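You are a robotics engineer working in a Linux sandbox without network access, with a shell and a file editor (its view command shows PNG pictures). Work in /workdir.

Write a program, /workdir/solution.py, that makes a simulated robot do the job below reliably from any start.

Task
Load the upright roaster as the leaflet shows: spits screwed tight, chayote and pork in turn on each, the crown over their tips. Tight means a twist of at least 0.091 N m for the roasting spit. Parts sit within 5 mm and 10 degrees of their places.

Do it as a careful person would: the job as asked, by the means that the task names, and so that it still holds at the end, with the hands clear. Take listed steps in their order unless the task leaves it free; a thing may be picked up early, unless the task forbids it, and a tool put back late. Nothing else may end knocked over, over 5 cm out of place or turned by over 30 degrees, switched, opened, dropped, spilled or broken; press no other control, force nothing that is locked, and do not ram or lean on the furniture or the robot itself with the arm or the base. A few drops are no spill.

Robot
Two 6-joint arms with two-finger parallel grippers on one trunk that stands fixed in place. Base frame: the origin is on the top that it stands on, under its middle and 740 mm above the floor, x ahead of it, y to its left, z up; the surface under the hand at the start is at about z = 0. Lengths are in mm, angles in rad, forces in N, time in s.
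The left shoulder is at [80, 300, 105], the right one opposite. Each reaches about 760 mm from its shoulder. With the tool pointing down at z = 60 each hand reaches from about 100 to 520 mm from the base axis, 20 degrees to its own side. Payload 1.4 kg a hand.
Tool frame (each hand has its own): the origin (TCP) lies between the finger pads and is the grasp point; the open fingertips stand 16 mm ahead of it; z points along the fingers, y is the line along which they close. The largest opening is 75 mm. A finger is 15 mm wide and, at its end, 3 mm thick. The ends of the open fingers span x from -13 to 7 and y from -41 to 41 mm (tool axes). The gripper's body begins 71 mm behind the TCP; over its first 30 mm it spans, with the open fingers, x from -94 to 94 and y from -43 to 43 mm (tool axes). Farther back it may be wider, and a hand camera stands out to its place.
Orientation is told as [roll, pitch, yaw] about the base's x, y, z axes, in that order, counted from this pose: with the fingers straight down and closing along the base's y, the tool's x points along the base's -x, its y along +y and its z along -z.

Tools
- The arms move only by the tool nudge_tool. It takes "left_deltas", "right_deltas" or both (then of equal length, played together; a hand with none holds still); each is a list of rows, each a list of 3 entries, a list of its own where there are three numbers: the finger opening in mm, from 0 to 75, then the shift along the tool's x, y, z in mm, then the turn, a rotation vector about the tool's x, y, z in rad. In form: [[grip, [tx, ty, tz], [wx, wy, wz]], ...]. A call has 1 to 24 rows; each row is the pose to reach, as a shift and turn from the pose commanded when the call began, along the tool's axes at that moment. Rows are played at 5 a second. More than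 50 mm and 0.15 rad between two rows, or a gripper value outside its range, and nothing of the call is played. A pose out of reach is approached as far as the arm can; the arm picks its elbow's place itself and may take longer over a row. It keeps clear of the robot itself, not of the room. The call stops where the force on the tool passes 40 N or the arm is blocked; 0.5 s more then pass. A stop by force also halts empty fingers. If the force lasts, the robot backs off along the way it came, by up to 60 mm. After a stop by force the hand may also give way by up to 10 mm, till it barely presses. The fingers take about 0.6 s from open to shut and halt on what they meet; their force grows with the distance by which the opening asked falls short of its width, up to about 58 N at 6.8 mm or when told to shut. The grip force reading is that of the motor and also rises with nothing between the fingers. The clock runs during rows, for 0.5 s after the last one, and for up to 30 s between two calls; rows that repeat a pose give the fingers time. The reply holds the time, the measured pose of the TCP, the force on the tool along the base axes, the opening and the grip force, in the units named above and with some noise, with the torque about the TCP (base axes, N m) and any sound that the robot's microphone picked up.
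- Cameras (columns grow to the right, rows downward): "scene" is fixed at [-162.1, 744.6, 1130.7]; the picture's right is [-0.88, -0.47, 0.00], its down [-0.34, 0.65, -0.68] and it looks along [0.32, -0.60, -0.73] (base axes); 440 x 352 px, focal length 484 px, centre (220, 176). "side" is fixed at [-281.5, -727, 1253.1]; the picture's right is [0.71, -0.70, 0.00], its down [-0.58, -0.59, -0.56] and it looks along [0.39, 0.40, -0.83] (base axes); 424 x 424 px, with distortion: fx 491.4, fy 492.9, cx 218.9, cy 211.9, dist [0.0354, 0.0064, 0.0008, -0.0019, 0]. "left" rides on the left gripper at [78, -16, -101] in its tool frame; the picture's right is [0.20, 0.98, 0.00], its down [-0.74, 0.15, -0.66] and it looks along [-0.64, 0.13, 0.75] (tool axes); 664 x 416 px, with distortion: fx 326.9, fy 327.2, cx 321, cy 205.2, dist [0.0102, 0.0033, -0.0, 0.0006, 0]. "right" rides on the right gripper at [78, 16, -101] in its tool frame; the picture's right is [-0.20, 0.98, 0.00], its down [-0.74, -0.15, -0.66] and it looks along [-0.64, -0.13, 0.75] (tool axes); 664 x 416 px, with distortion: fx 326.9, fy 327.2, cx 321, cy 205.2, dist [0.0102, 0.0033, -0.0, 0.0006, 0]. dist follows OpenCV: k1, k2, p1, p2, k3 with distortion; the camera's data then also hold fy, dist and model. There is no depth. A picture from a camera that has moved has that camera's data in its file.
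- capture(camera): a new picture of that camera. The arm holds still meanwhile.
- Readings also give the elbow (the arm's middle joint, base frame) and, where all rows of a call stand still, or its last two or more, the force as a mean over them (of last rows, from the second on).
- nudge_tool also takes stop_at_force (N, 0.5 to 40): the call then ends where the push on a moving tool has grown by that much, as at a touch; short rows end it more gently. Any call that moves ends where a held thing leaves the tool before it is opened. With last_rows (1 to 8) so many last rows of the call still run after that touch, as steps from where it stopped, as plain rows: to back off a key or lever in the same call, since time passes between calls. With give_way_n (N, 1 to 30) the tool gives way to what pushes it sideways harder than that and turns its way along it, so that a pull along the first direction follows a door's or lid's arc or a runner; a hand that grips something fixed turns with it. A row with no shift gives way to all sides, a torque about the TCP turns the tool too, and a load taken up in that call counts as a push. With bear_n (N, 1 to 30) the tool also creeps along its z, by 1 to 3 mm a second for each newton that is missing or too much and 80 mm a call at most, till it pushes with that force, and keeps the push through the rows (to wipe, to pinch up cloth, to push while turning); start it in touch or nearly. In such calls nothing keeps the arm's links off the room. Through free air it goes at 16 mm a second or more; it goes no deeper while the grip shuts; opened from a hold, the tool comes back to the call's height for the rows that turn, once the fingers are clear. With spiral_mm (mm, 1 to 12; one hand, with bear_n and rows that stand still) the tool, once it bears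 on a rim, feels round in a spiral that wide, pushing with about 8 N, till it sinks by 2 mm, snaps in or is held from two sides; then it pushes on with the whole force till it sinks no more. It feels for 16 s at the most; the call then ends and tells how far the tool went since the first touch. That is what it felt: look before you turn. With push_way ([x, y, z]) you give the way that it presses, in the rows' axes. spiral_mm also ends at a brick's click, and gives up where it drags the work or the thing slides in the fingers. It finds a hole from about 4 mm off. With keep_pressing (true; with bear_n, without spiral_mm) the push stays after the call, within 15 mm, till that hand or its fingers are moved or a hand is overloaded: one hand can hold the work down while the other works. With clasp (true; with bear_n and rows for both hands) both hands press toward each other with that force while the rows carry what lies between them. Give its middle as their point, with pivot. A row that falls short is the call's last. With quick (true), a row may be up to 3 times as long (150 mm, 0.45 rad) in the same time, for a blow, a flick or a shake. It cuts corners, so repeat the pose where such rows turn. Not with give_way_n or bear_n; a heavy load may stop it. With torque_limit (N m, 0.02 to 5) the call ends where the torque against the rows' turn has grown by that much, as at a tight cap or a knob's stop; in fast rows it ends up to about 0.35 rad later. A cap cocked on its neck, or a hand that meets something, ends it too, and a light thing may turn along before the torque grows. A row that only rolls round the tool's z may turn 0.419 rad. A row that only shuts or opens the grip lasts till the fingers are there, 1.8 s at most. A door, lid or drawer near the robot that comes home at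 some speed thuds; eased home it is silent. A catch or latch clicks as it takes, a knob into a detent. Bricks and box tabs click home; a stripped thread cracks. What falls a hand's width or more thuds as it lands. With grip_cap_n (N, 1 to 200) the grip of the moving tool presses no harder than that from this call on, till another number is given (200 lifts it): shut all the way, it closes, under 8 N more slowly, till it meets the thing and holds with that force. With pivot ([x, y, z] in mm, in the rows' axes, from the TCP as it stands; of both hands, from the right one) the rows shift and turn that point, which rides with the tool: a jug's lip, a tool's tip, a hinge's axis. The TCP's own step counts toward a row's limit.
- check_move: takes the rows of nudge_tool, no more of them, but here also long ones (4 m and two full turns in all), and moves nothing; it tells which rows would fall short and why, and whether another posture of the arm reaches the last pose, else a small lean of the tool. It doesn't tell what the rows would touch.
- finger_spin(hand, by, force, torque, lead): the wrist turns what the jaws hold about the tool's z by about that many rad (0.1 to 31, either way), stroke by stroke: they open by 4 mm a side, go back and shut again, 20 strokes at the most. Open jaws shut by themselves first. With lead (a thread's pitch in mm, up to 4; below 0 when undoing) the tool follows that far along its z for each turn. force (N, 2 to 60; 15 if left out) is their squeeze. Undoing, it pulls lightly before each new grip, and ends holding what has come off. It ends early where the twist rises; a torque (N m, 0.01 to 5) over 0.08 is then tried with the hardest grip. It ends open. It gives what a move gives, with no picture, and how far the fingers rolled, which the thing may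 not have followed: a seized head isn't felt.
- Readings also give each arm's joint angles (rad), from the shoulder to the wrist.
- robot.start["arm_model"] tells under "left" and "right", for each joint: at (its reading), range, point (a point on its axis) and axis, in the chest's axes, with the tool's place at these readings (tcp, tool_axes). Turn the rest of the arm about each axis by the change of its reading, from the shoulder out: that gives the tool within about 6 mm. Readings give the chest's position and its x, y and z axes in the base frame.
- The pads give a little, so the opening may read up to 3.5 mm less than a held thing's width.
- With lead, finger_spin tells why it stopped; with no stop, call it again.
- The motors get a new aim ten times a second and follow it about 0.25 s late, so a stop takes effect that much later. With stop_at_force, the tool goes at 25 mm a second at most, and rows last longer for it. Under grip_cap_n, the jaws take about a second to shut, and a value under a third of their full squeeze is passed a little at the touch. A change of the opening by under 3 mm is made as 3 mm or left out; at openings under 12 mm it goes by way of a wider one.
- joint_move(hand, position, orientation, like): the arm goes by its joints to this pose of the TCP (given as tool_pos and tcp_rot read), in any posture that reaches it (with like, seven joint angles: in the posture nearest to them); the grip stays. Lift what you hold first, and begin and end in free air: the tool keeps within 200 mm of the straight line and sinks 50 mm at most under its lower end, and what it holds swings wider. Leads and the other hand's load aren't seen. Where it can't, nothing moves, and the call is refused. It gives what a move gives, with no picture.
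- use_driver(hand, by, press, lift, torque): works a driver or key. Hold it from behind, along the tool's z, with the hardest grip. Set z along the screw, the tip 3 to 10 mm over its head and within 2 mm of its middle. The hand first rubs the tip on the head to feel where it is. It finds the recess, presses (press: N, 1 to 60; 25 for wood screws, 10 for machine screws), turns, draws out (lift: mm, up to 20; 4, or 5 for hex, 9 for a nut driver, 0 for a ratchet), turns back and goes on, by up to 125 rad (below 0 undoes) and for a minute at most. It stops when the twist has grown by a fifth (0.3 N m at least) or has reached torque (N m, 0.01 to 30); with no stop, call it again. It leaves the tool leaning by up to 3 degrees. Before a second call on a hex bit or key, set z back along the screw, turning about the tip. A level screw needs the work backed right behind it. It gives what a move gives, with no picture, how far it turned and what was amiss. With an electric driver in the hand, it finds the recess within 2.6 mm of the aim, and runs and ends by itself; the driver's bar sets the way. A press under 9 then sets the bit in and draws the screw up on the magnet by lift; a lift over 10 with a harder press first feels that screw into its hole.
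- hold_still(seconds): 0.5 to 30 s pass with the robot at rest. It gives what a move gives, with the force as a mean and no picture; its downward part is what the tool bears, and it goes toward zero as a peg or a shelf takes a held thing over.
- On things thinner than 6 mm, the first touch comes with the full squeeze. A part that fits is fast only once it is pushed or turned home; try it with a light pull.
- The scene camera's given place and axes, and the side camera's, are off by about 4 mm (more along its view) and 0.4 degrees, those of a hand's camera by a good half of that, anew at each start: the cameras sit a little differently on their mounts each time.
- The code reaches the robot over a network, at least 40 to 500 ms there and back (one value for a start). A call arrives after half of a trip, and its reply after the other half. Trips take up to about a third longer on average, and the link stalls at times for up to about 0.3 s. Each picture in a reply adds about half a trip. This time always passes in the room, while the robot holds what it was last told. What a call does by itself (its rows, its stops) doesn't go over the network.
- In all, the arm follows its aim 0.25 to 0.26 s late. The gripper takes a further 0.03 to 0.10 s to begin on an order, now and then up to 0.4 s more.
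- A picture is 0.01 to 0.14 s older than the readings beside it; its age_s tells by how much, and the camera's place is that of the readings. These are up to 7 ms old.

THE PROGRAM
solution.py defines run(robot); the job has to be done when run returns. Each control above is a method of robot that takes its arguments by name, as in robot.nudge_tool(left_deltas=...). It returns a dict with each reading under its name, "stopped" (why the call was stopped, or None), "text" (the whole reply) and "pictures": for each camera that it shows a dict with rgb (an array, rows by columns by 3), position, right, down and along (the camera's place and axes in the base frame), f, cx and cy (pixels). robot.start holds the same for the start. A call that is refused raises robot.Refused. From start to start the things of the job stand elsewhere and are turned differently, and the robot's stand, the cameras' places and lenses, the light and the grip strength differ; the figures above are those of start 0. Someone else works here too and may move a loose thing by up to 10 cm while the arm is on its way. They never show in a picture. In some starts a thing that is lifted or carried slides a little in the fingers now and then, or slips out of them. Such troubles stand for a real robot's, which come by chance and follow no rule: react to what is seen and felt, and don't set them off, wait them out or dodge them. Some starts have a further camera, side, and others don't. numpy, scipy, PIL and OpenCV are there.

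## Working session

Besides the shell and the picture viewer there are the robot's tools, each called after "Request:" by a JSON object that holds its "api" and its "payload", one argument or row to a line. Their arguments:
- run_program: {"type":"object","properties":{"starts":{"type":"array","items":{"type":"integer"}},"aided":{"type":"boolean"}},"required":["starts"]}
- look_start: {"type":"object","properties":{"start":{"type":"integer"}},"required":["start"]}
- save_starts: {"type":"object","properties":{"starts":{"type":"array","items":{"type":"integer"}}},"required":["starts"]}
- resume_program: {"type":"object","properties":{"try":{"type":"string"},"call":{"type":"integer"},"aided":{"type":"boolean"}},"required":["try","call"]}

Start 0 reads:
time: 0.0
left_tool_pos: [400.0, 296.6, 122.0]
left_tcp_rot: [-0.007, -0.009, 0.009]
left_wrist_force: [-0.6, 0.4, 0.2]
left_ft_torque: [0.01, -0.03, 0.0]
left_finger_gap: 74.9
left_finger_force: 0.1
left_joint angles: [0.003, 0.431, 0.0, 1.309, 1.393, 1.564, 0.014]
left_elbow: [190.1, 298.8, 344.9]
right_tool_pos: [397.0, -296.8, 129.7]
right_tcp_rot: [0.009, 0.011, -0.007]
right_wrist_force: [1.1, -0.2, -0.2]
right_ft_torque: [-0.01, 0.0, -0.02]
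right_finger_gap: 74.9
right_finger_force: 0.1
right_joint angles: [0.003, 0.442, 0.0, 1.269, 1.442, 1.562, 0.01]
right_elbow: [193.0, -299.1, 343.9]
chest position: [-0.1, -0.0, 105.0]
chest axes: [[1.0, 0.0, 0.0], [0.0, 1.0, 0.0], [0.0, 0.0, 1.0]]
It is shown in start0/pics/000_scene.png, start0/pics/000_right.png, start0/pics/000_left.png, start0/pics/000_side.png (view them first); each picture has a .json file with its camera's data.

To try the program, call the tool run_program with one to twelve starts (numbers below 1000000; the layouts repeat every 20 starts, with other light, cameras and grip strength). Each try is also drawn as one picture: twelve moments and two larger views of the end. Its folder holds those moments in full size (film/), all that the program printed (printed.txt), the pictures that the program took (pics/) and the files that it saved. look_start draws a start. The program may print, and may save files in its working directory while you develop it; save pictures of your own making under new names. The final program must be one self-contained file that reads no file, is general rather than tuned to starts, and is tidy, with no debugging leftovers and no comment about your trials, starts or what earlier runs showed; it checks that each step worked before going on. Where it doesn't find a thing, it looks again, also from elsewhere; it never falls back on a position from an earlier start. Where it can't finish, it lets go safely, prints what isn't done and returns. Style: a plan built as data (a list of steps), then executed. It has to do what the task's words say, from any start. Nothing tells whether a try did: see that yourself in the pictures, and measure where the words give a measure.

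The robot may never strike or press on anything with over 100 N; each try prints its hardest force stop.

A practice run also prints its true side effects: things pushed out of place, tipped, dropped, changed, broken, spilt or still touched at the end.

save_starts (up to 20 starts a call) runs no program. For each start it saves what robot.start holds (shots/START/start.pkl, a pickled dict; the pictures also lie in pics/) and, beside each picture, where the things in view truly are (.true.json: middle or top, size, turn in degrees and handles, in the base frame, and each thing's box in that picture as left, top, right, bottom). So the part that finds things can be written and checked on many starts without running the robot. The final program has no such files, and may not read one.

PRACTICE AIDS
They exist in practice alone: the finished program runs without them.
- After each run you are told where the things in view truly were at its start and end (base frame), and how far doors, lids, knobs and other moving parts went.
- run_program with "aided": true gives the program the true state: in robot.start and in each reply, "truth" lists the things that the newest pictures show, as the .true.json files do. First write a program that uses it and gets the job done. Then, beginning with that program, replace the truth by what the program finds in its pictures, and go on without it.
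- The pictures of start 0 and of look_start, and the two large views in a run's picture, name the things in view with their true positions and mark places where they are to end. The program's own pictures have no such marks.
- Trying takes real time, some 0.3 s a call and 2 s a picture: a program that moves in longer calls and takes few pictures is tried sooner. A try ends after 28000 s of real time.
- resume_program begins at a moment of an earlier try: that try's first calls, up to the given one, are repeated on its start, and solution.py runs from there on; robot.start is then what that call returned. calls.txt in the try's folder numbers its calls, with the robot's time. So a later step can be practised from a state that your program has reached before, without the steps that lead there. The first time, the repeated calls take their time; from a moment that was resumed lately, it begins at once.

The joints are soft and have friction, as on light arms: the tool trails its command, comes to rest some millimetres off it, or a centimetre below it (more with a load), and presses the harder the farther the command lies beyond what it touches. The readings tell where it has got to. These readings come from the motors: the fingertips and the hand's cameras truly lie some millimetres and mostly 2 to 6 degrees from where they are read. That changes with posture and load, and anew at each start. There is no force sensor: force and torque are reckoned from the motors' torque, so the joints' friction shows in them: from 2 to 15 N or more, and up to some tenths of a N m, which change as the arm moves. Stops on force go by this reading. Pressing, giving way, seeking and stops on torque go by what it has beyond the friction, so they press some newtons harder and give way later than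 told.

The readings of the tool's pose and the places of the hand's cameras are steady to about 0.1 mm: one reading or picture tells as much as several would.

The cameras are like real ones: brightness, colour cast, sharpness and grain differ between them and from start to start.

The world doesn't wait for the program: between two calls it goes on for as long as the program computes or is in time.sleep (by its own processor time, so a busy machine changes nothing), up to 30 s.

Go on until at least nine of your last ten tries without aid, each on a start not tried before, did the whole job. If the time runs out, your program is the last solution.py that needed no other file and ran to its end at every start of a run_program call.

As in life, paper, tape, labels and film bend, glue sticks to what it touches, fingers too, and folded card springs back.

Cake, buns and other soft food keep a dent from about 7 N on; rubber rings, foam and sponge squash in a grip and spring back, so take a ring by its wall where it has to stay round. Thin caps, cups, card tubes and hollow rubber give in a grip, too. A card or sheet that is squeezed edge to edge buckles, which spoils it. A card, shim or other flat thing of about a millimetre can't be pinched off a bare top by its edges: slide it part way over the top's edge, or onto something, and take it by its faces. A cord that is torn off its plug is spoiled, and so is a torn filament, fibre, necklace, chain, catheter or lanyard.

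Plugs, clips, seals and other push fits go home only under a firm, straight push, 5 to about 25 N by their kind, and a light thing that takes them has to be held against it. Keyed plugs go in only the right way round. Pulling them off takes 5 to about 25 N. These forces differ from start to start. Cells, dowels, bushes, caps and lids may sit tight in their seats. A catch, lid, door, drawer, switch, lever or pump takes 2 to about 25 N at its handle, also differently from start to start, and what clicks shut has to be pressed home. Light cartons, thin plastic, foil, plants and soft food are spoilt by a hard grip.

```bash
cd /workdir; ls -laR . | head -60; nproc; free -g; python3 -V; pip list 2>/dev/null | head -60
```

```text
.:
total 16
drwxr-xr-x  4 agent agent 4096 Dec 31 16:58 .
drwxr-xr-x 22 root  root  4096 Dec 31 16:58 ..
drwxr-xr-x  2 agent agent 4096 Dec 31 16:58 pics
drwxr-xr-x  3 agent agent 4096 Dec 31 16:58 start0

./pics:
total 8
drwxr-xr-x 2 agent agent 4096 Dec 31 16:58 .
drwxr-xr-x 4 agent agent 4096 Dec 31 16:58 ..

./start0:
total 12
drwxr-xr-x 3 agent agent 4096 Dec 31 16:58 .
drwxr-xr-x 4 agent agent 4096 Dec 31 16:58 ..
drwxr-xr-x 2 agent agent 4096 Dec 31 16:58 pics

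./start0/pics:
total 1224
drwxr-xr-x 2 agent agent   4096 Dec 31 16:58 .
drwxr-xr-x 3 agent agent   4096 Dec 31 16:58 ..
-rw-r--r-- 1 agent agent    270 Jan  1  1970 000_left.json
-rw-r--r-- 1 agent agent 354769 Jan  1  1970 000_left.png
-rw-r--r-- 1 agent agent    271 Jan  1  1970 000_right.json
-rw-r--r-- 1 agent agent 324055 Jan  1  1970 000_right.png
-rw-r--r-- 1 agent agent    197 Jan  1  1970 000_scene.json
-rw-r--r-- 1 agent agent 254948 Jan  1  1970 000_scene.png
-rw-r--r-- 1 agent agent    275 Jan  1  1970 000_side.json
-rw-r--r-- 1 agent agent 283956 Jan  1  1970 000_side.png
2
               total        used        free      shared  buff/cache   available
Mem:               3           0           3           0           0           3
Swap:              0           0           0
Python 3.13.15
```

View /workdir/start0/pics/000_scene.png

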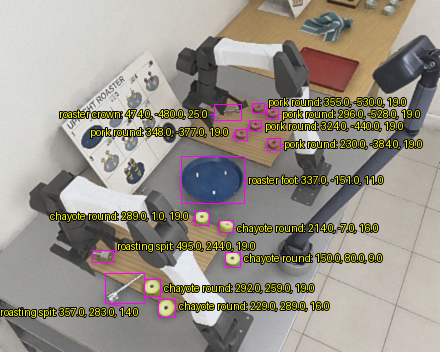

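View /workdir/start0/pics/000_right.png

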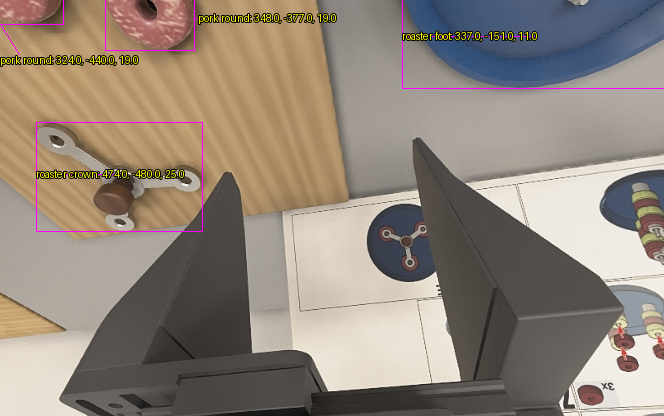

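View /workdir/start0/pics/000_left.png

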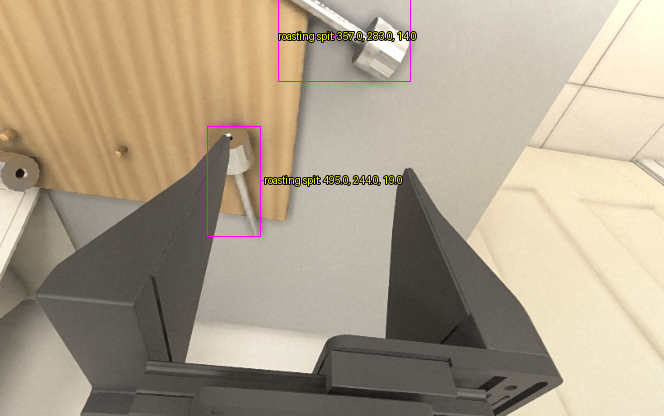

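View /workdir/start0/pics/000_side.png

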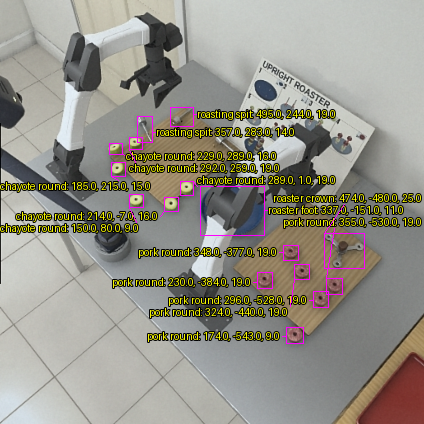

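Request:
{"api": "save_starts", "payload": {
  "starts": [0,1,2,3,4,5,6,7,8,9,10,11,12,13,14,15,16,17,18,19]
}}

```text
shots/0: start.pkl, pics/000_scene.true.json, pics/000_right.true.json, pics/000_left.true.json, pics/000_side.true.json
shots/1: start.pkl, pics/000_scene.true.json, pics/000_right.true.json, pics/000_left.true.json, pics/000_side.true.json
shots/2: start.pkl, pics/000_scene.true.json, pics/000_right.true.json, pics/000_left.true.json, pics/000_side.true.json
shots/3: start.pkl, pics/000_scene.true.json, pics/000_right.true.json, pics/000_left.true.json, pics/000_side.true.json
shots/4: start.pkl, pics/000_scene.true.json, pics/000_right.true.json, pics/000_left.true.json, pics/000_side.true.json
shots/5: start.pkl, pics/000_scene.true.json, pics/000_right.true.json, pics/000_left.true.json, pics/000_side.true.json
shots/6: start.pkl, pics/000_scene.true.json, pics/000_right.true.json, pics/000_left.true.json, pics/000_side.true.json
shots/7: start.pkl, pics/000_scene.true.json, pics/000_right.true.json, pics/000_left.true.json, pics/000_side.true.json
shots/8: start.pkl, pics/000_scene.true.json, pics/000_right.true.json, pics/000_left.true.json, pics/000_side.true.json
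shots/9: start.pkl, pics/000_scene.true.json, pics/000_right.true.json, pics/000_left.true.json, pics/000_side.true.json
shots/10: start.pkl, pics/000_scene.true.json, pics/000_right.true.json, pics/000_left.true.json, pics/000_side.true.json
shots/11: start.pkl, pics/000_scene.true.json, pics/000_right.true.json, pics/000_left.true.json, pics/000_side.true.json
shots/12: start.pkl, pics/000_scene.true.json, pics/000_right.true.json, pics/000_left.true.json, pics/000_side.true.json
shots/13: start.pkl, pics/000_scene.true.json, pics/000_right.true.json, pics/000_left.true.json, pics/000_side.true.json
shots/14: start.pkl, pics/000_scene.true.json, pics/000_right.true.json, pics/000_left.true.json, pics/000_side.true.json
shots/15: start.pkl, pics/000_scene.true.json, pics/000_right.true.json, pics/000_left.true.json, pics/000_side.true.json
shots/16: start.pkl, pics/000_scene.true.json, pics/000_right.true.json, pics/000_left.true.json, pics/000_side.true.json
shots/17: start.pkl, pics/000_scene.true.json, pics/000_right.true.json, pics/000_left.true.json, pics/000_side.true.json
shots/18: start.pkl, pics/000_scene.true.json, pics/000_right.true.json, pics/000_left.true.json, pics/000_side.true.json
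shots/19: start.pkl, pics/000_scene.true.json, pics/000_right.true.json, pics/000_left.true.json, pics/000_side.true.json
```

```bash
cd /workdir; ls -R shots/0; for c in scene side left right; do cat shots/0/pics/000_$c.true.json; echo; done; python3 -c "
import pickle
d=pickle.load(open('shots/0/start.pkl','rb'))
for k,v in d.items():
    if k=='pictures':
        for c,p in v.items(): print(c,{a:(b if a!='rgb' else b.shape) for a,b in p.items()})
    else: print(k,':',v)
"
```

```text
shots/0:
pics
start.pkl

shots/0/pics:
000_left.json
000_left.png
000_left.true.json
000_right.json
000_right.png
000_right.true.json
000_scene.json
000_scene.png
000_scene.true.json
000_side.json
000_side.png
000_side.true.json
{"time_s": 0.0, "things": [{"name": "roaster foot", "centre": [337.0, -151.0, 11.0], "size": [196.0, 196.0, 22.0], "yaw": -86.0, "tilt": 0, "foot_top_z": [0.0, 22.0], "box": [181, 156, 244, 203]}, {"name": "chayote round", "centre": [229.0, 289.0, 16.0], "size": [41.0, 39.0, 17.0], "yaw": 97.0, "tilt": 22, "foot_top_z": [-1.0, 32.0], "box": [158, 299, 175, 317]}, {"name": "pork round", "centre": [230.0, -384.0, 19.0], "size": [41.0, 39.0, 17.0], "yaw": -176.0, "tilt": 0, "foot_top_z": [10.0, 27.0], "box": [267, 138, 280, 150]}, {"name": "chayote round", "centre": [292.0, 259.0, 19.0], "size": [41.0, 39.0, 17.0], "yaw": -178.0, "tilt": 0, "foot_top_z": [10.0, 27.0], "box": [144, 279, 160, 296]}, {"name": "pork round", "centre": [348.0, -377.0, 19.0], "size": [41.0, 39.0, 17.0], "yaw": -114.0, "tilt": 0, "foot_top_z": [10.0, 27.0], "box": [235, 129, 247, 140]}, {"name": "chayote round", "centre": [185.0, 215.0, 15.0], "size": [41.0, 39.0, 17.0], "yaw": 36.0, "tilt": 18, "foot_top_z": [-2.0, 31.0]}, {"name": "pork round", "centre": [296.0, -528.0, 19.0], "size": [41.0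, 39.0, 17.0], "yaw": 178.0, "tilt": 0, "foot_top_z": [10.0, 27.0], "box": [267, 108, 278, 119]}, {"name": "chayote round", "centre": [289.0, 1.0, 19.0], "size": [41.0, 39.0, 17.0], "yaw": -79.0, "tilt": 0, "foot_top_z": [10.0, 27.0], "box": [195, 211, 209, 225]}, {"name": "pork round", "centre": [324.0, -440.0, 19.0], "size": [41.0, 39.0, 17.0], "yaw": -90.0, "tilt": 0, "foot_top_z": [10.0, 27.0], "box": [249, 120, 261, 131]}, {"name": "chayote round", "centre": [214.0, -7.0, 16.0], "size": [41.0, 39.0, 17.0], "yaw": -135.0, "tilt": 24, "foot_top_z": [-3.0, 35.0], "box": [219, 220, 233, 232]}, {"name": "pork round", "centre": [174.0, -543.0, 9.0], "size": [41.0, 39.0, 17.0], "yaw": 22.0, "tilt": 0, "foot_top_z": [0.0, 17.0]}, {"name": "chayote round", "centre": [150.0, 80.0, 9.0], "size": [41.0, 39.0, 17.0], "yaw": 163.0, "tilt": 0, "foot_top_z": [0.0, 17.0], "box": [225, 252, 240, 267]}, {"name": "pork round", "centre": [355.0, -530.0, 19.0], "size": [41.0, 39.0, 17.0], "yaw": 178.0, "tilt": 0, "foot_top_z": [10.0, 27.0], "box": [252, 103, 264, 113]}, {"name": "roaster crown", "centre": [474.0, -480.0, 25.0], "size": [114.0, 102.0, 30.0], "yaw": -126.0, "tilt": 0, "foot_top_z": [10.0, 40.0], "box": [214, 104, 241, 120]}, {"name": "roasting spit", "centre": [357.0, 283.0, 14.0], "size": [28.0, 28.0, 112.0], "yaw": -21.0, "tilt": 90, "foot_top_z": [-3.0, 31.0], "box": [105, 273, 144, 303]}, {"name": "roasting spit", "centre": [495.0, 244.0, 19.0], "size": [28.0, 28.0, 112.0], "yaw": 88.0, "tilt": 98, "foot_top_z": [-9.0, 46.0], "box": [92, 250, 113, 262]}]}
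{"time_s": 0.0, "things": [{"name": "roaster foot", "centre": [337.0, -151.0, 11.0], "size": [196.0, 196.0, 22.0], "yaw": -86.0, "tilt": 0, "foot_top_z": [0.0, 22.0], "box": [200, 186, 264, 235]}, {"name": "chayote round", "centre": [229.0, 289.0, 16.0], "size": [41.0, 39.0, 17.0], "yaw": 97.0, "tilt": 22, "foot_top_z": [-1.0, 32.0], "box": [109, 143, 122, 154]}, {"name": "pork round", "centre": [230.0, -384.0, 19.0], "size": [41.0, 39.0, 17.0], "yaw": -176.0, "tilt": 0, "foot_top_z": [10.0, 27.0], "box": [257, 272, 272, 288]}, {"name": "chayote round", "centre": [292.0, 259.0, 19.0], "size": [41.0, 39.0, 17.0], "yaw": -178.0, "tilt": 0, "foot_top_z": [10.0, 27.0], "box": [129, 137, 142, 149]}, {"name": "pork round", "centre": [348.0, -377.0, 19.0], "size": [41.0, 39.0, 17.0], "yaw": -114.0, "tilt": 0, "foot_top_z": [10.0, 27.0], "box": [283, 245, 298, 260]}, {"name": "chayote round", "centre": [185.0, 215.0, 15.0], "size": [41.0, 39.0, 17.0], "yaw": 36.0, "tilt": 18, "foot_top_z": [-2.0, 31.0], "box": [111, 162, 125, 176]}, {"name": "pork round", "centre": [296.0, -528.0, 19.0], "size": [41.0, 39.0, 17.0], "yaw": 178.0, "tilt": 0, "foot_top_z": [10.0, 27.0], "box": [313, 291, 328, 307]}, {"name": "chayote round", "centre": [289.0, 1.0, 19.0], "size": [41.0, 39.0, 17.0], "yaw": -79.0, "tilt": 0, "foot_top_z": [10.0, 27.0], "box": [180, 181, 193, 195]}, {"name": "pork round", "centre": [324.0, -440.0, 19.0], "size": [41.0, 39.0, 17.0], "yaw": -90.0, "tilt": 0, "foot_top_z": [10.0, 27.0], "box": [294, 264, 309, 279]}, {"name": "chayote round", "centre": [214.0, -7.0, 16.0], "size": [41.0, 39.0, 17.0], "yaw": -135.0, "tilt": 24, "foot_top_z": [-3.0, 35.0], "box": [164, 197, 178, 211]}, {"name": "pork round", "centre": [174.0, -543.0, 9.0], "size": [41.0, 39.0, 17.0], "yaw":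 22.0, "tilt": 0, "foot_top_z": [0.0, 17.0], "box": [286, 327, 303, 343]}, {"name": "chayote round", "centre": [150.0, 80.0, 9.0], "size": [41.0, 39.0, 17.0], "yaw": 163.0, "tilt": 0, "foot_top_z": [0.0, 17.0], "box": [129, 194, 143, 207]}, {"name": "pork round", "centre": [355.0, -530.0, 19.0], "size": [41.0, 39.0, 17.0], "yaw": 178.0, "tilt": 0, "foot_top_z": [10.0, 27.0], "box": [326, 278, 342, 294]}, {"name": "roaster crown", "centre": [474.0, -480.0, 25.0], "size": [114.0, 102.0, 30.0], "yaw": -126.0, "tilt": 0, "foot_top_z": [10.0, 40.0], "box": [324, 233, 364, 268]}, {"name": "roasting spit", "centre": [357.0, 283.0, 14.0], "size": [28.0, 28.0, 112.0], "yaw": -21.0, "tilt": 90, "foot_top_z": [-3.0, 31.0], "box": [137, 116, 152, 142]}, {"name": "roasting spit", "centre": [495.0, 244.0, 19.0], "size": [28.0, 28.0, 112.0], "yaw": 88.0, "tilt": 98, "foot_top_z": [-9.0, 46.0], "box": [170, 107, 193, 126]}]}
{"time_s": 0.0, "things": [{"name": "roaster foot", "centre": [337.0, -151.0, 11.0], "size": [196.0, 196.0, 22.0], "yaw": -86.0, "tilt": 0, "foot_top_z": [0.0, 22.0]}, {"name": "chayote round", "centre": [229.0, 289.0, 16.0], "size": [41.0, 39.0, 17.0], "yaw": 97.0, "tilt": 22, "foot_top_z": [-1.0, 32.0]}, {"name": "pork round", "centre": [230.0, -384.0, 19.0], "size": [41.0, 39.0, 17.0], "yaw": -176.0, "tilt": 0, "foot_top_z": [10.0, 27.0]}, {"name": "chayote round", "centre": [292.0, 259.0, 19.0], "size": [41.0, 39.0, 17.0], "yaw": -178.0, "tilt": 0, "foot_top_z": [10.0, 27.0]}, {"name": "pork round", "centre": [348.0, -377.0, 19.0], "size": [41.0, 39.0, 17.0], "yaw": -114.0, "tilt": 0, "foot_top_z": [10.0, 27.0]}, {"name": "chayote round", "centre": [185.0, 215.0, 15.0], "size": [41.0, 39.0, 17.0], "yaw": 36.0, "tilt": 18, "foot_top_z": [-2.0, 31.0]}, {"name": "pork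 round", "centre": [296.0, -528.0, 19.0], "size": [41.0, 39.0, 17.0], "yaw": 178.0, "tilt": 0, "foot_top_z": [10.0, 27.0]}, {"name": "chayote round", "centre": [289.0, 1.0, 19.0], "size": [41.0, 39.0, 17.0], "yaw": -79.0, "tilt": 0, "foot_top_z": [10.0, 27.0]}, {"name": "pork round", "centre": [324.0, -440.0, 19.0], "size": [41.0, 39.0, 17.0], "yaw": -90.0, "tilt": 0, "foot_top_z": [10.0, 27.0]}, {"name": "chayote round", "centre": [214.0, -7.0, 16.0], "size": [41.0, 39.0, 17.0], "yaw": -135.0, "tilt": 24, "foot_top_z": [-3.0, 35.0]}, {"name": "pork round", "centre": [174.0, -543.0, 9.0], "size": [41.0, 39.0, 17.0], "yaw": 22.0, "tilt": 0, "foot_top_z": [0.0, 17.0]}, {"name": "chayote round", "centre": [150.0, 80.0, 9.0], "size": [41.0, 39.0, 17.0], "yaw": 163.0, "tilt": 0, "foot_top_z": [0.0, 17.0]}, {"name": "pork round", "centre": [355.0, -530.0, 19.0], "size": [41.0, 39.0, 17.0], "yaw": 178.0, "tilt": 0, "foot_top_z": [10.0, 27.0]}, {"name": "roaster crown", "centre": [474.0, -480.0, 25.0], "size": [114.0, 102.0, 30.0], "yaw": -126.0, "tilt": 0, "foot_top_z": [10.0, 40.0]}, {"name": "roasting spit", "centre": [357.0, 283.0, 14.0], "size": [28.0, 28.0, 112.0], "yaw": -21.0, "tilt": 90, "foot_top_z": [-3.0, 31.0], "box": [278, -8, 410, 81]}, {"name": "roasting spit", "centre": [495.0, 244.0, 19.0], "size": [28.0, 28.0, 112.0], "yaw": 88.0, "tilt": 98, "foot_top_z": [-9.0, 46.0], "box": [207, 126, 260, 236]}]}
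{"time_s": 0.0, "things": [{"name": "roaster foot", "centre": [337.0, -151.0, 11.0], "size": [196.0, 196.0, 22.0], "yaw": -86.0, "tilt": 0, "foot_top_z": [0.0, 22.0], "box": [402, -12, 669, 88]}, {"name": "chayote round", "centre": [229.0, 289.0, 16.0], "size": [41.0, 39.0, 17.0], "yaw": 97.0, "tilt": 22, "foot_top_z": [-1.0, 32.0]}, {"name": "pork round", "centre": [230.0, -384.0, 19.0], "size": [41.0, 39.0, 17.0], "yaw": -176.0, "tilt": 0, "foot_top_z": [10.0, 27.0]}, {"name": "chayote round", "centre": [292.0, 259.0, 19.0], "size": [41.0, 39.0, 17.0], "yaw": -178.0, "tilt": 0, "foot_top_z": [10.0, 27.0]}, {"name": "pork round", "centre": [348.0, -377.0, 19.0], "size": [41.0, 39.0, 17.0], "yaw": -114.0, "tilt": 0, "foot_top_z": [10.0, 27.0], "box": [105, -9, 194, 50]}, {"name": "chayote round", "centre": [185.0, 215.0, 15.0], "size": [41.0, 39.0, 17.0], "yaw": 36.0, "tilt": 18, "foot_top_z": [-2.0, 31.0]}, {"name": "pork round", "centre": [296.0, -528.0, 19.0], "size": [41.0, 39.0, 17.0], "yaw": 178.0, "tilt": 0, "foot_top_z": [10.0, 27.0]}, {"name": "chayote round", "centre": [289.0, 1.0, 19.0], "size": [41.0, 39.0, 17.0], "yaw": -79.0, "tilt": 0, "foot_top_z": [10.0, 27.0]}, {"name": "pork round", "centre": [324.0, -440.0, 19.0], "size": [41.0, 39.0, 17.0], "yaw": -90.0, "tilt": 0, "foot_top_z": [10.0, 27.0], "box": [-25, -12, 63, 24]}, {"name": "chayote round", "centre": [214.0, -7.0, 16.0], "size": [41.0, 39.0, 17.0], "yaw": -135.0, "tilt": 24, "foot_top_z": [-3.0, 35.0]}, {"name": "pork round", "centre": [174.0, -543.0, 9.0], "size": [41.0, 39.0, 17.0], "yaw": 22.0, "tilt": 0, "foot_top_z": [0.0, 17.0]}, {"name": "chayote round", "centre": [150.0, 80.0, 9.0], "size": [41.0, 39.0, 17.0], "yaw": 163.0, "tilt": 0, "foot_top_z": [0.0, 17.0]}, {"name": "pork round", "centre":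 [355.0, -530.0, 19.0], "size": [41.0, 39.0, 17.0], "yaw": 178.0, "tilt": 0, "foot_top_z": [10.0, 27.0]}, {"name": "roaster crown", "centre": [474.0, -480.0, 25.0], "size": [114.0, 102.0, 30.0], "yaw": -126.0, "tilt": 0, "foot_top_z": [10.0, 40.0], "box": [36, 122, 202, 231]}, {"name": "roasting spit", "centre": [357.0, 283.0, 14.0], "size": [28.0, 28.0, 112.0], "yaw": -21.0, "tilt": 90, "foot_top_z": [-3.0, 31.0]}, {"name": "roasting spit", "centre": [495.0, 244.0, 19.0], "size": [28.0, 28.0, 112.0], "yaw": 88.0, "tilt": 98, "foot_top_z": [-9.0, 46.0]}]}
stopped : None
text : time: 0.0
left_tool_pos: [400.0, 296.6, 122.0]
left_tcp_rot: [-0.007, -0.009, 0.009]
left_wrist_force: [-0.6, 0.4, 0.2]
left_ft_torque: [0.01, -0.03, 0.0]
left_finger_gap: 74.9
left_finger_force: 0.1
left_joint angles: [0.003, 0.431, 0.0, 1.309, 1.393, 1.564, 0.014]
left_elbow: [190.1, 298.8, 344.9]
right_tool_pos: [397.0, -296.8, 129.7]
right_tcp_rot: [0.009, 0.011, -0.007]
right_wrist_force: [1.1, -0.2, -0.2]
right_ft_torque: [-0.01, 0.0, -0.02]
right_finger_gap: 74.9
right_finger_force: 0.1
right_joint angles: [0.003, 0.442, 0.0, 1.269, 1.442, 1.562, 0.01]
right_elbow: [193.0, -299.1, 343.9]
chest position: [-0.1, -0.0, 105.0]
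chest axes: [[1.0, 0.0, 0.0], [0.0, 1.0, 0.0], [0.0, 0.0, 1.0]]
time : 0.0
left_tool_pos : [400.0, 296.6, 122.0]
left_tcp_rot : [-0.007, -0.009, 0.009]
left_wrist_force : [-0.6, 0.4, 0.2]
left_ft_torque : [0.01, -0.03, 0.0]
left_finger_gap : 74.9
left_finger_force : 0.1
left_joint angles : [0.003, 0.431, 0.0, 1.309, 1.393, 1.564, 0.014]
left_elbow : [190.1, 298.8, 344.9]
right_tool_pos : [397.0, -296.8, 129.7]
right_tcp_rot : [0.009, 0.011, -0.007]
right_wrist_force : [1.1, -0.2, -0.2]
right_ft_torque : [-0.01, 0.0, -0.02]
right_finger_gap : 74.9
right_finger_force : 0.1
right_joint angles : [0.003, 0.442, 0.0, 1.269, 1.442, 1.562, 0.01]
right_elbow : [193.0, -299.1, 343.9]
chest position : [-0.1, -0.0, 105.0]
chest axes : [[1.0, 0.0, 0.0], [0.0, 1.0, 0.0], [0.0, 0.0, 1.0]]
scene {'position': array([-162.1,  744.6, 1130.7]), 'right': array([-0.8829, -0.4696,  0.    ]), 'down': array([-0.3448,  0.6482, -0.679 ]), 'along': array([ 0.3188, -0.5994, -0.7342]), 'f': 483.6, 'cx': 220.0, 'cy': 176.0, 'age_s': 0.085, 'rgb': (352, 440, 3)}
right {'position': array([ 320.5, -281.4,  230.7]), 'right': array([0.2106, 0.9776, 0.0066]), 'down': array([ 0.7446, -0.1648,  0.6468]), 'along': array([ 0.6334, -0.1313, -0.7626]), 'f': 326.9, 'cx': 321.0, 'cy': 205.2, 'fy': 327.2, 'dist': array([ 0.0102,  0.0033, -0.    ,  0.0006,  0.    ]), 'model': 'radial', 'age_s': 0.08, 'rgb': (416, 664, 3)}
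left {'position': array([320.9, 280.7, 221.5]), 'right': array([-0.2112,  0.9774, -0.008 ]), 'down': array([0.7324, 0.1636, 0.6609]), 'along': array([ 0.6473,  0.1338, -0.7504]), 'f': 326.9, 'cx': 321.0, 'cy': 205.2, 'fy': 327.2, 'dist': array([ 0.0102,  0.0033, -0.    ,  0.0006,  0.    ]), 'model': 'radial', 'age_s': 0.078, 'rgb': (416, 664, 3)}
side {'position': array([-281.5, -727. , 1253.1]), 'right': array([ 0.7144, -0.6998,  0.    ]), 'down': array([-0.5793, -0.5914, -0.561 ]), 'along': array([ 0.3925,  0.4008, -0.8278]), 'f': 491.4, 'cx': 218.9, 'cy': 211.9, 'fy': 492.9, 'dist': array([ 0.0354,  0.0064,  0.0008, -0.0019,  0.    ]), 'model': 'radial', 'age_s': 0.095, 'rgb': (424, 424, 3)}
arm_model : {'left': {'at': [0.00419, 0.43057, 0.0, 1.3097, 1.39242, 1.56329, 0.01326], 'range': [[-2.58309, 3.01942], [-1.53589, 2.05949], [0.0, 0.0], [0.03491, 3.05433], [-1.53589, 1.53589], [0.03491, 3.10669], [-2.05949, 2.05949]], 'point': [[60.0, 300.0, -40.9], [80.0, 299.9, 0.0], [80.0, 299.9, 0.0], [190.2, 299.4, 239.9], [441.8, 298.4, 257.8], [481.9, 298.2, 184.1], [442.8, 298.1, 148.5]], 'axis': [[0.0, 0.0, -1.0], [0.0042, 1.0, 0.0], [0.0, 0.0, 0.0], [0.0042, 1.0, 0.0], [0.0042, 1.0, 0.0], [1.0, -0.0042, 0.0089], [-0.0089, 0.0075, 0.9999]], 'slides': [False, False, False, False, False, False, False], 'tcp': [399.9, 296.7, 17.1], 'tool_axes': [[-0.9999, -0.009, -0.0088], [-0.0089, 0.9999, -0.0075], [0.0089, -0.0075, -0.9999]]}, 'right': {'at': [0.00367, 0.4407, 0.0, 1.26833, 1.44251, 1.56224, 0.01117], 'range': [[-2.58309, 3.01942], [-1.53589, 2.05949], [0.0, 0.0], [0.03491, 3.05433], [-1.53589, 1.53589], [0.03491, 3.10669], [-2.05949, 2.05949]], 'point': [[60.0, -300.0, -40.9], [80.0, -299.9, 0.0], [80.0, -299.9, 0.0], [192.6, -299.5, 238.8], [443.6, -298.6, 264.5], [482.3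, -298.4, 190.1], [442.5, -298.3, 155.2]], 'axis': [[0.0, 0.0, 1.0], [-0.0037, 1.0, 0.0], [0.0, 0.0, 0.0], [-0.0037, 1.0, 0.0], [-0.0037, 1.0, 0.0], [-0.9999, -0.0037, 0.0099], [-0.01, 0.0085, -0.9999]], 'slides': [False, False, False, False, False, False, False], 'tcp': [397.2, -296.8, 24.6], 'tool_axes': [[-0.9999, 0.0076, 0.01], [0.0076, 0.9999, 0.0084], [-0.01, 0.0085, -0.9999]]}}
```

```bash
cd /workdir; mkdir -p v; cat > up.py <<'E'
import sys,cv2
# up.py src dst scale [x0 y0 x1 y1]
a=sys.argv
im=cv2.imread(a[1]); s=float(a[3])
if len(a)>4:
    x0,y0,x1,y1=map(int,a[4:8]); im=im[y0:y1,x0:x1]
cv2.imwrite(a[2],cv2.resize(im,None,fx=s,fy=s,interpolation=cv2.INTER_CUBIC))
E
python3 - <<'E'
import pickle,cv2,numpy as np
for g in range(0,20,4):
    ims=[]
    for s in range(g,g+4):
        d=pickle.load(open(f'/workdir/shots/{s}/start.pkl','rb'))
        im=cv2.resize(d['pictures']['scene']['rgb'][:,:,::-1],None,fx=2,fy=2,interpolation=cv2.INTER_CUBIC).copy()
        cv2.putText(im,str(s),(10,30),0,1,(0,0,255),2)
        ims.append(im)
        print(s,list(d['pictures']),[d['pictures'][c]['rgb'].shape for c in d['pictures']],d['pictures']['scene']['position'],d['pictures']['scene']['f'],d['left_tool_pos'],d['right_tool_pos'],d['chest position'])
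    H=max(i.shape[0] for i in ims);W=max(i.shape[1] for i in ims)
    ims=[cv2.copyMakeBorder(i,0,H-i.shape[0],0,W-i.shape[1],0) for i in ims]
    cv2.imwrite(f'/workdir/v/sc{g}.png',np.vstack([np.hstack(ims[:2]),np.hstack(ims[2:])]))
E
```

```text
0 ['scene', 'right', 'left', 'side'] [(352, 440, 3), (416, 664, 3), (416, 664, 3), (424, 424, 3)] [-162.1  744.6 1130.7] 483.6 [400.0, 296.6, 122.0] [397.0, -296.8, 129.7] [-0.1, -0.0, 105.0]
1 ['scene', 'right', 'left', 'side'] [(352, 440, 3), (416, 664, 3), (416, 664, 3), (424, 424, 3)] [ -21.  -561.4  865.2] 343.7 [399.8, 296.4, 112.4] [400.1, -296.6, 130.8] [-0.0, -0.1, 105.1]
2 ['scene', 'right', 'left', 'side'] [(352, 440, 3), (416, 664, 3), (416, 664, 3), (424, 424, 3)] [-553.4  862.3  862.8] 483.6 [400.1, 296.8, 130.5] [399.6, -297.0, 130.8] [0.2, -0.0, 105.0]
3 ['scene', 'right', 'left', 'side'] [(352, 440, 3), (416, 664, 3), (416, 664, 3), (424, 424, 3)] [ -330.1 -1004.8   896.8] 483.6 [399.7, 296.0, 130.2] [399.8, -297.2, 130.6] [-0.2, 0.1, 104.9]
4 ['scene', 'right', 'left', 'side'] [(352, 440, 3), (416, 664, 3), (416, 664, 3), (424, 424, 3)] [-432.6  809.8 1020.8] 483.6 [399.5, 296.5, 131.5] [399.6, -296.7, 130.6] [-0.0, 0.0, 105.0]
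5 ['scene', 'right', 'left', 'side'] [(352, 440, 3), (416, 664, 3), (416, 664, 3), (424, 424, 3)] [-361.8  754.9 1043.7] 483.6 [399.6, 297.0, 130.6] [399.4, -296.6, 130.8] [0.1, -0.0, 105.0]
6 ['scene', 'right', 'left', 'side'] [(352, 440, 3), (416, 664, 3), (416, 664, 3), (424, 424, 3)] [-306.5  663.7 1087.3] 483.6 [399.9, 296.7, 129.9] [399.2, -296.8, 130.5] [0.1, 0.1, 105.0]
7 ['scene', 'right', 'left', 'side'] [(352, 440, 3), (416, 664, 3), (416, 664, 3), (424, 424, 3)] [-79.2 350.9 939.3] 330.9 [399.3, 296.7, 130.5] [212.3, -511.1, 130.8] [0.1, 0.0, 105.0]
8 ['scene', 'right', 'left', 'side'] [(352, 440, 3), (416, 664, 3), (416, 664, 3), (424, 424, 3)] [ -601.8 -1193.2  1216.8] 483.6 [399.4, 296.7, 133.7] [399.2, -297.3, 130.6] [0.1, -0.2, 105.1]
9 ['scene', 'right', 'left', 'side'] [(352, 440, 3), (416, 664, 3), (416, 664, 3), (424, 424, 3)] [-153.5  536.9  869.6] 387.7 [399.9, 296.1, 134.0] [399.3, -296.5, 130.6] [-0.0, 0.3, 105.0]
10 ['scene', 'right', 'left', 'side'] [(352, 440, 3), (416, 664, 3), (416, 664, 3), (424, 424, 3)] [-346.   866.6  726.1] 421.6 [399.5, 296.0, 116.7] [396.9, -296.7, 131.8] [0.1, -0.0, 105.0]
11 ['scene', 'right', 'left', 'side'] [(352, 440, 3), (416, 664, 3), (416, 664, 3), (424, 424, 3)] [-536.6 1055.3 1202.7] 483.6 [399.5, 296.7, 123.6] [399.6, -296.7, 130.9] [-0.1, -0.1, 105.0]
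12 ['scene', 'right', 'left', 'side'] [(352, 440, 3), (416, 664, 3), (416, 664, 3), (424, 424, 3)] [-433.3 1209.6 1383.5] 483.6 [399.5, 296.7, 130.2] [399.3, -297.1, 130.6] [0.1, 0.1, 104.9]
13 ['scene', 'right', 'left', 'side'] [(352, 440, 3), (416, 664, 3), (416, 664, 3), (424, 424, 3)] [-57.5 554.4 990.5] 366.8 [400.0, 296.7, 126.4] [396.8, -296.9, 131.5] [-0.1, 0.1, 105.1]
14 ['scene', 'right', 'left', 'side'] [(352, 440, 3), (416, 664, 3), (416, 664, 3), (424, 424, 3)] [  366.8 -1223.3  1009.2] 475.5 [399.0, 296.7, 135.2] [162.4, -534.8, 131.0] [-0.1, 0.0, 105.0]
15 ['scene', 'right', 'left', 'side'] [(352, 440, 3), (416, 664, 3), (416, 664, 3), (424, 424, 3)] [-175.5  395.8  888.2] 414.1 [399.7, 296.8, 108.7] [157.2, -536.4, 130.8] [-0.3, -0.1, 104.9]
16 ['scene', 'right', 'left', 'side'] [(352, 440, 3), (416, 664, 3), (416, 664, 3), (424, 424, 3)] [-367.1  851.4  864.3] 483.6 [399.0, 296.5, 131.3] [399.7, -296.8, 130.6] [-0.0, -0.0, 104.9]
17 ['scene', 'right', 'left', 'side'] [(352, 440, 3), (416, 664, 3), (416, 664, 3), (424, 424, 3)] [  47.7 -948.2 1219.4] 483.6 [399.6, 296.5, 120.8] [397.1, -296.5, 129.9] [-0.0, 0.1, 105.1]
18 ['scene', 'right', 'left', 'side'] [(352, 440, 3), (416, 664, 3), (416, 664, 3), (424, 424, 3)] [ -457.4 -1073.2   853.1] 483.6 [399.0, 296.4, 123.0] [399.2, -297.2, 130.5] [0.0, -0.0, 105.0]
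19 ['scene', 'right', 'left', 'side'] [(352, 440, 3), (416, 664, 3), (416, 664, 3), (424, 424, 3)] [-510.6 -912.9  848.2] 483.6 [399.5, 296.2, 130.0] [399.6, -296.7, 130.8] [-0.1, 0.0, 105.1]
```

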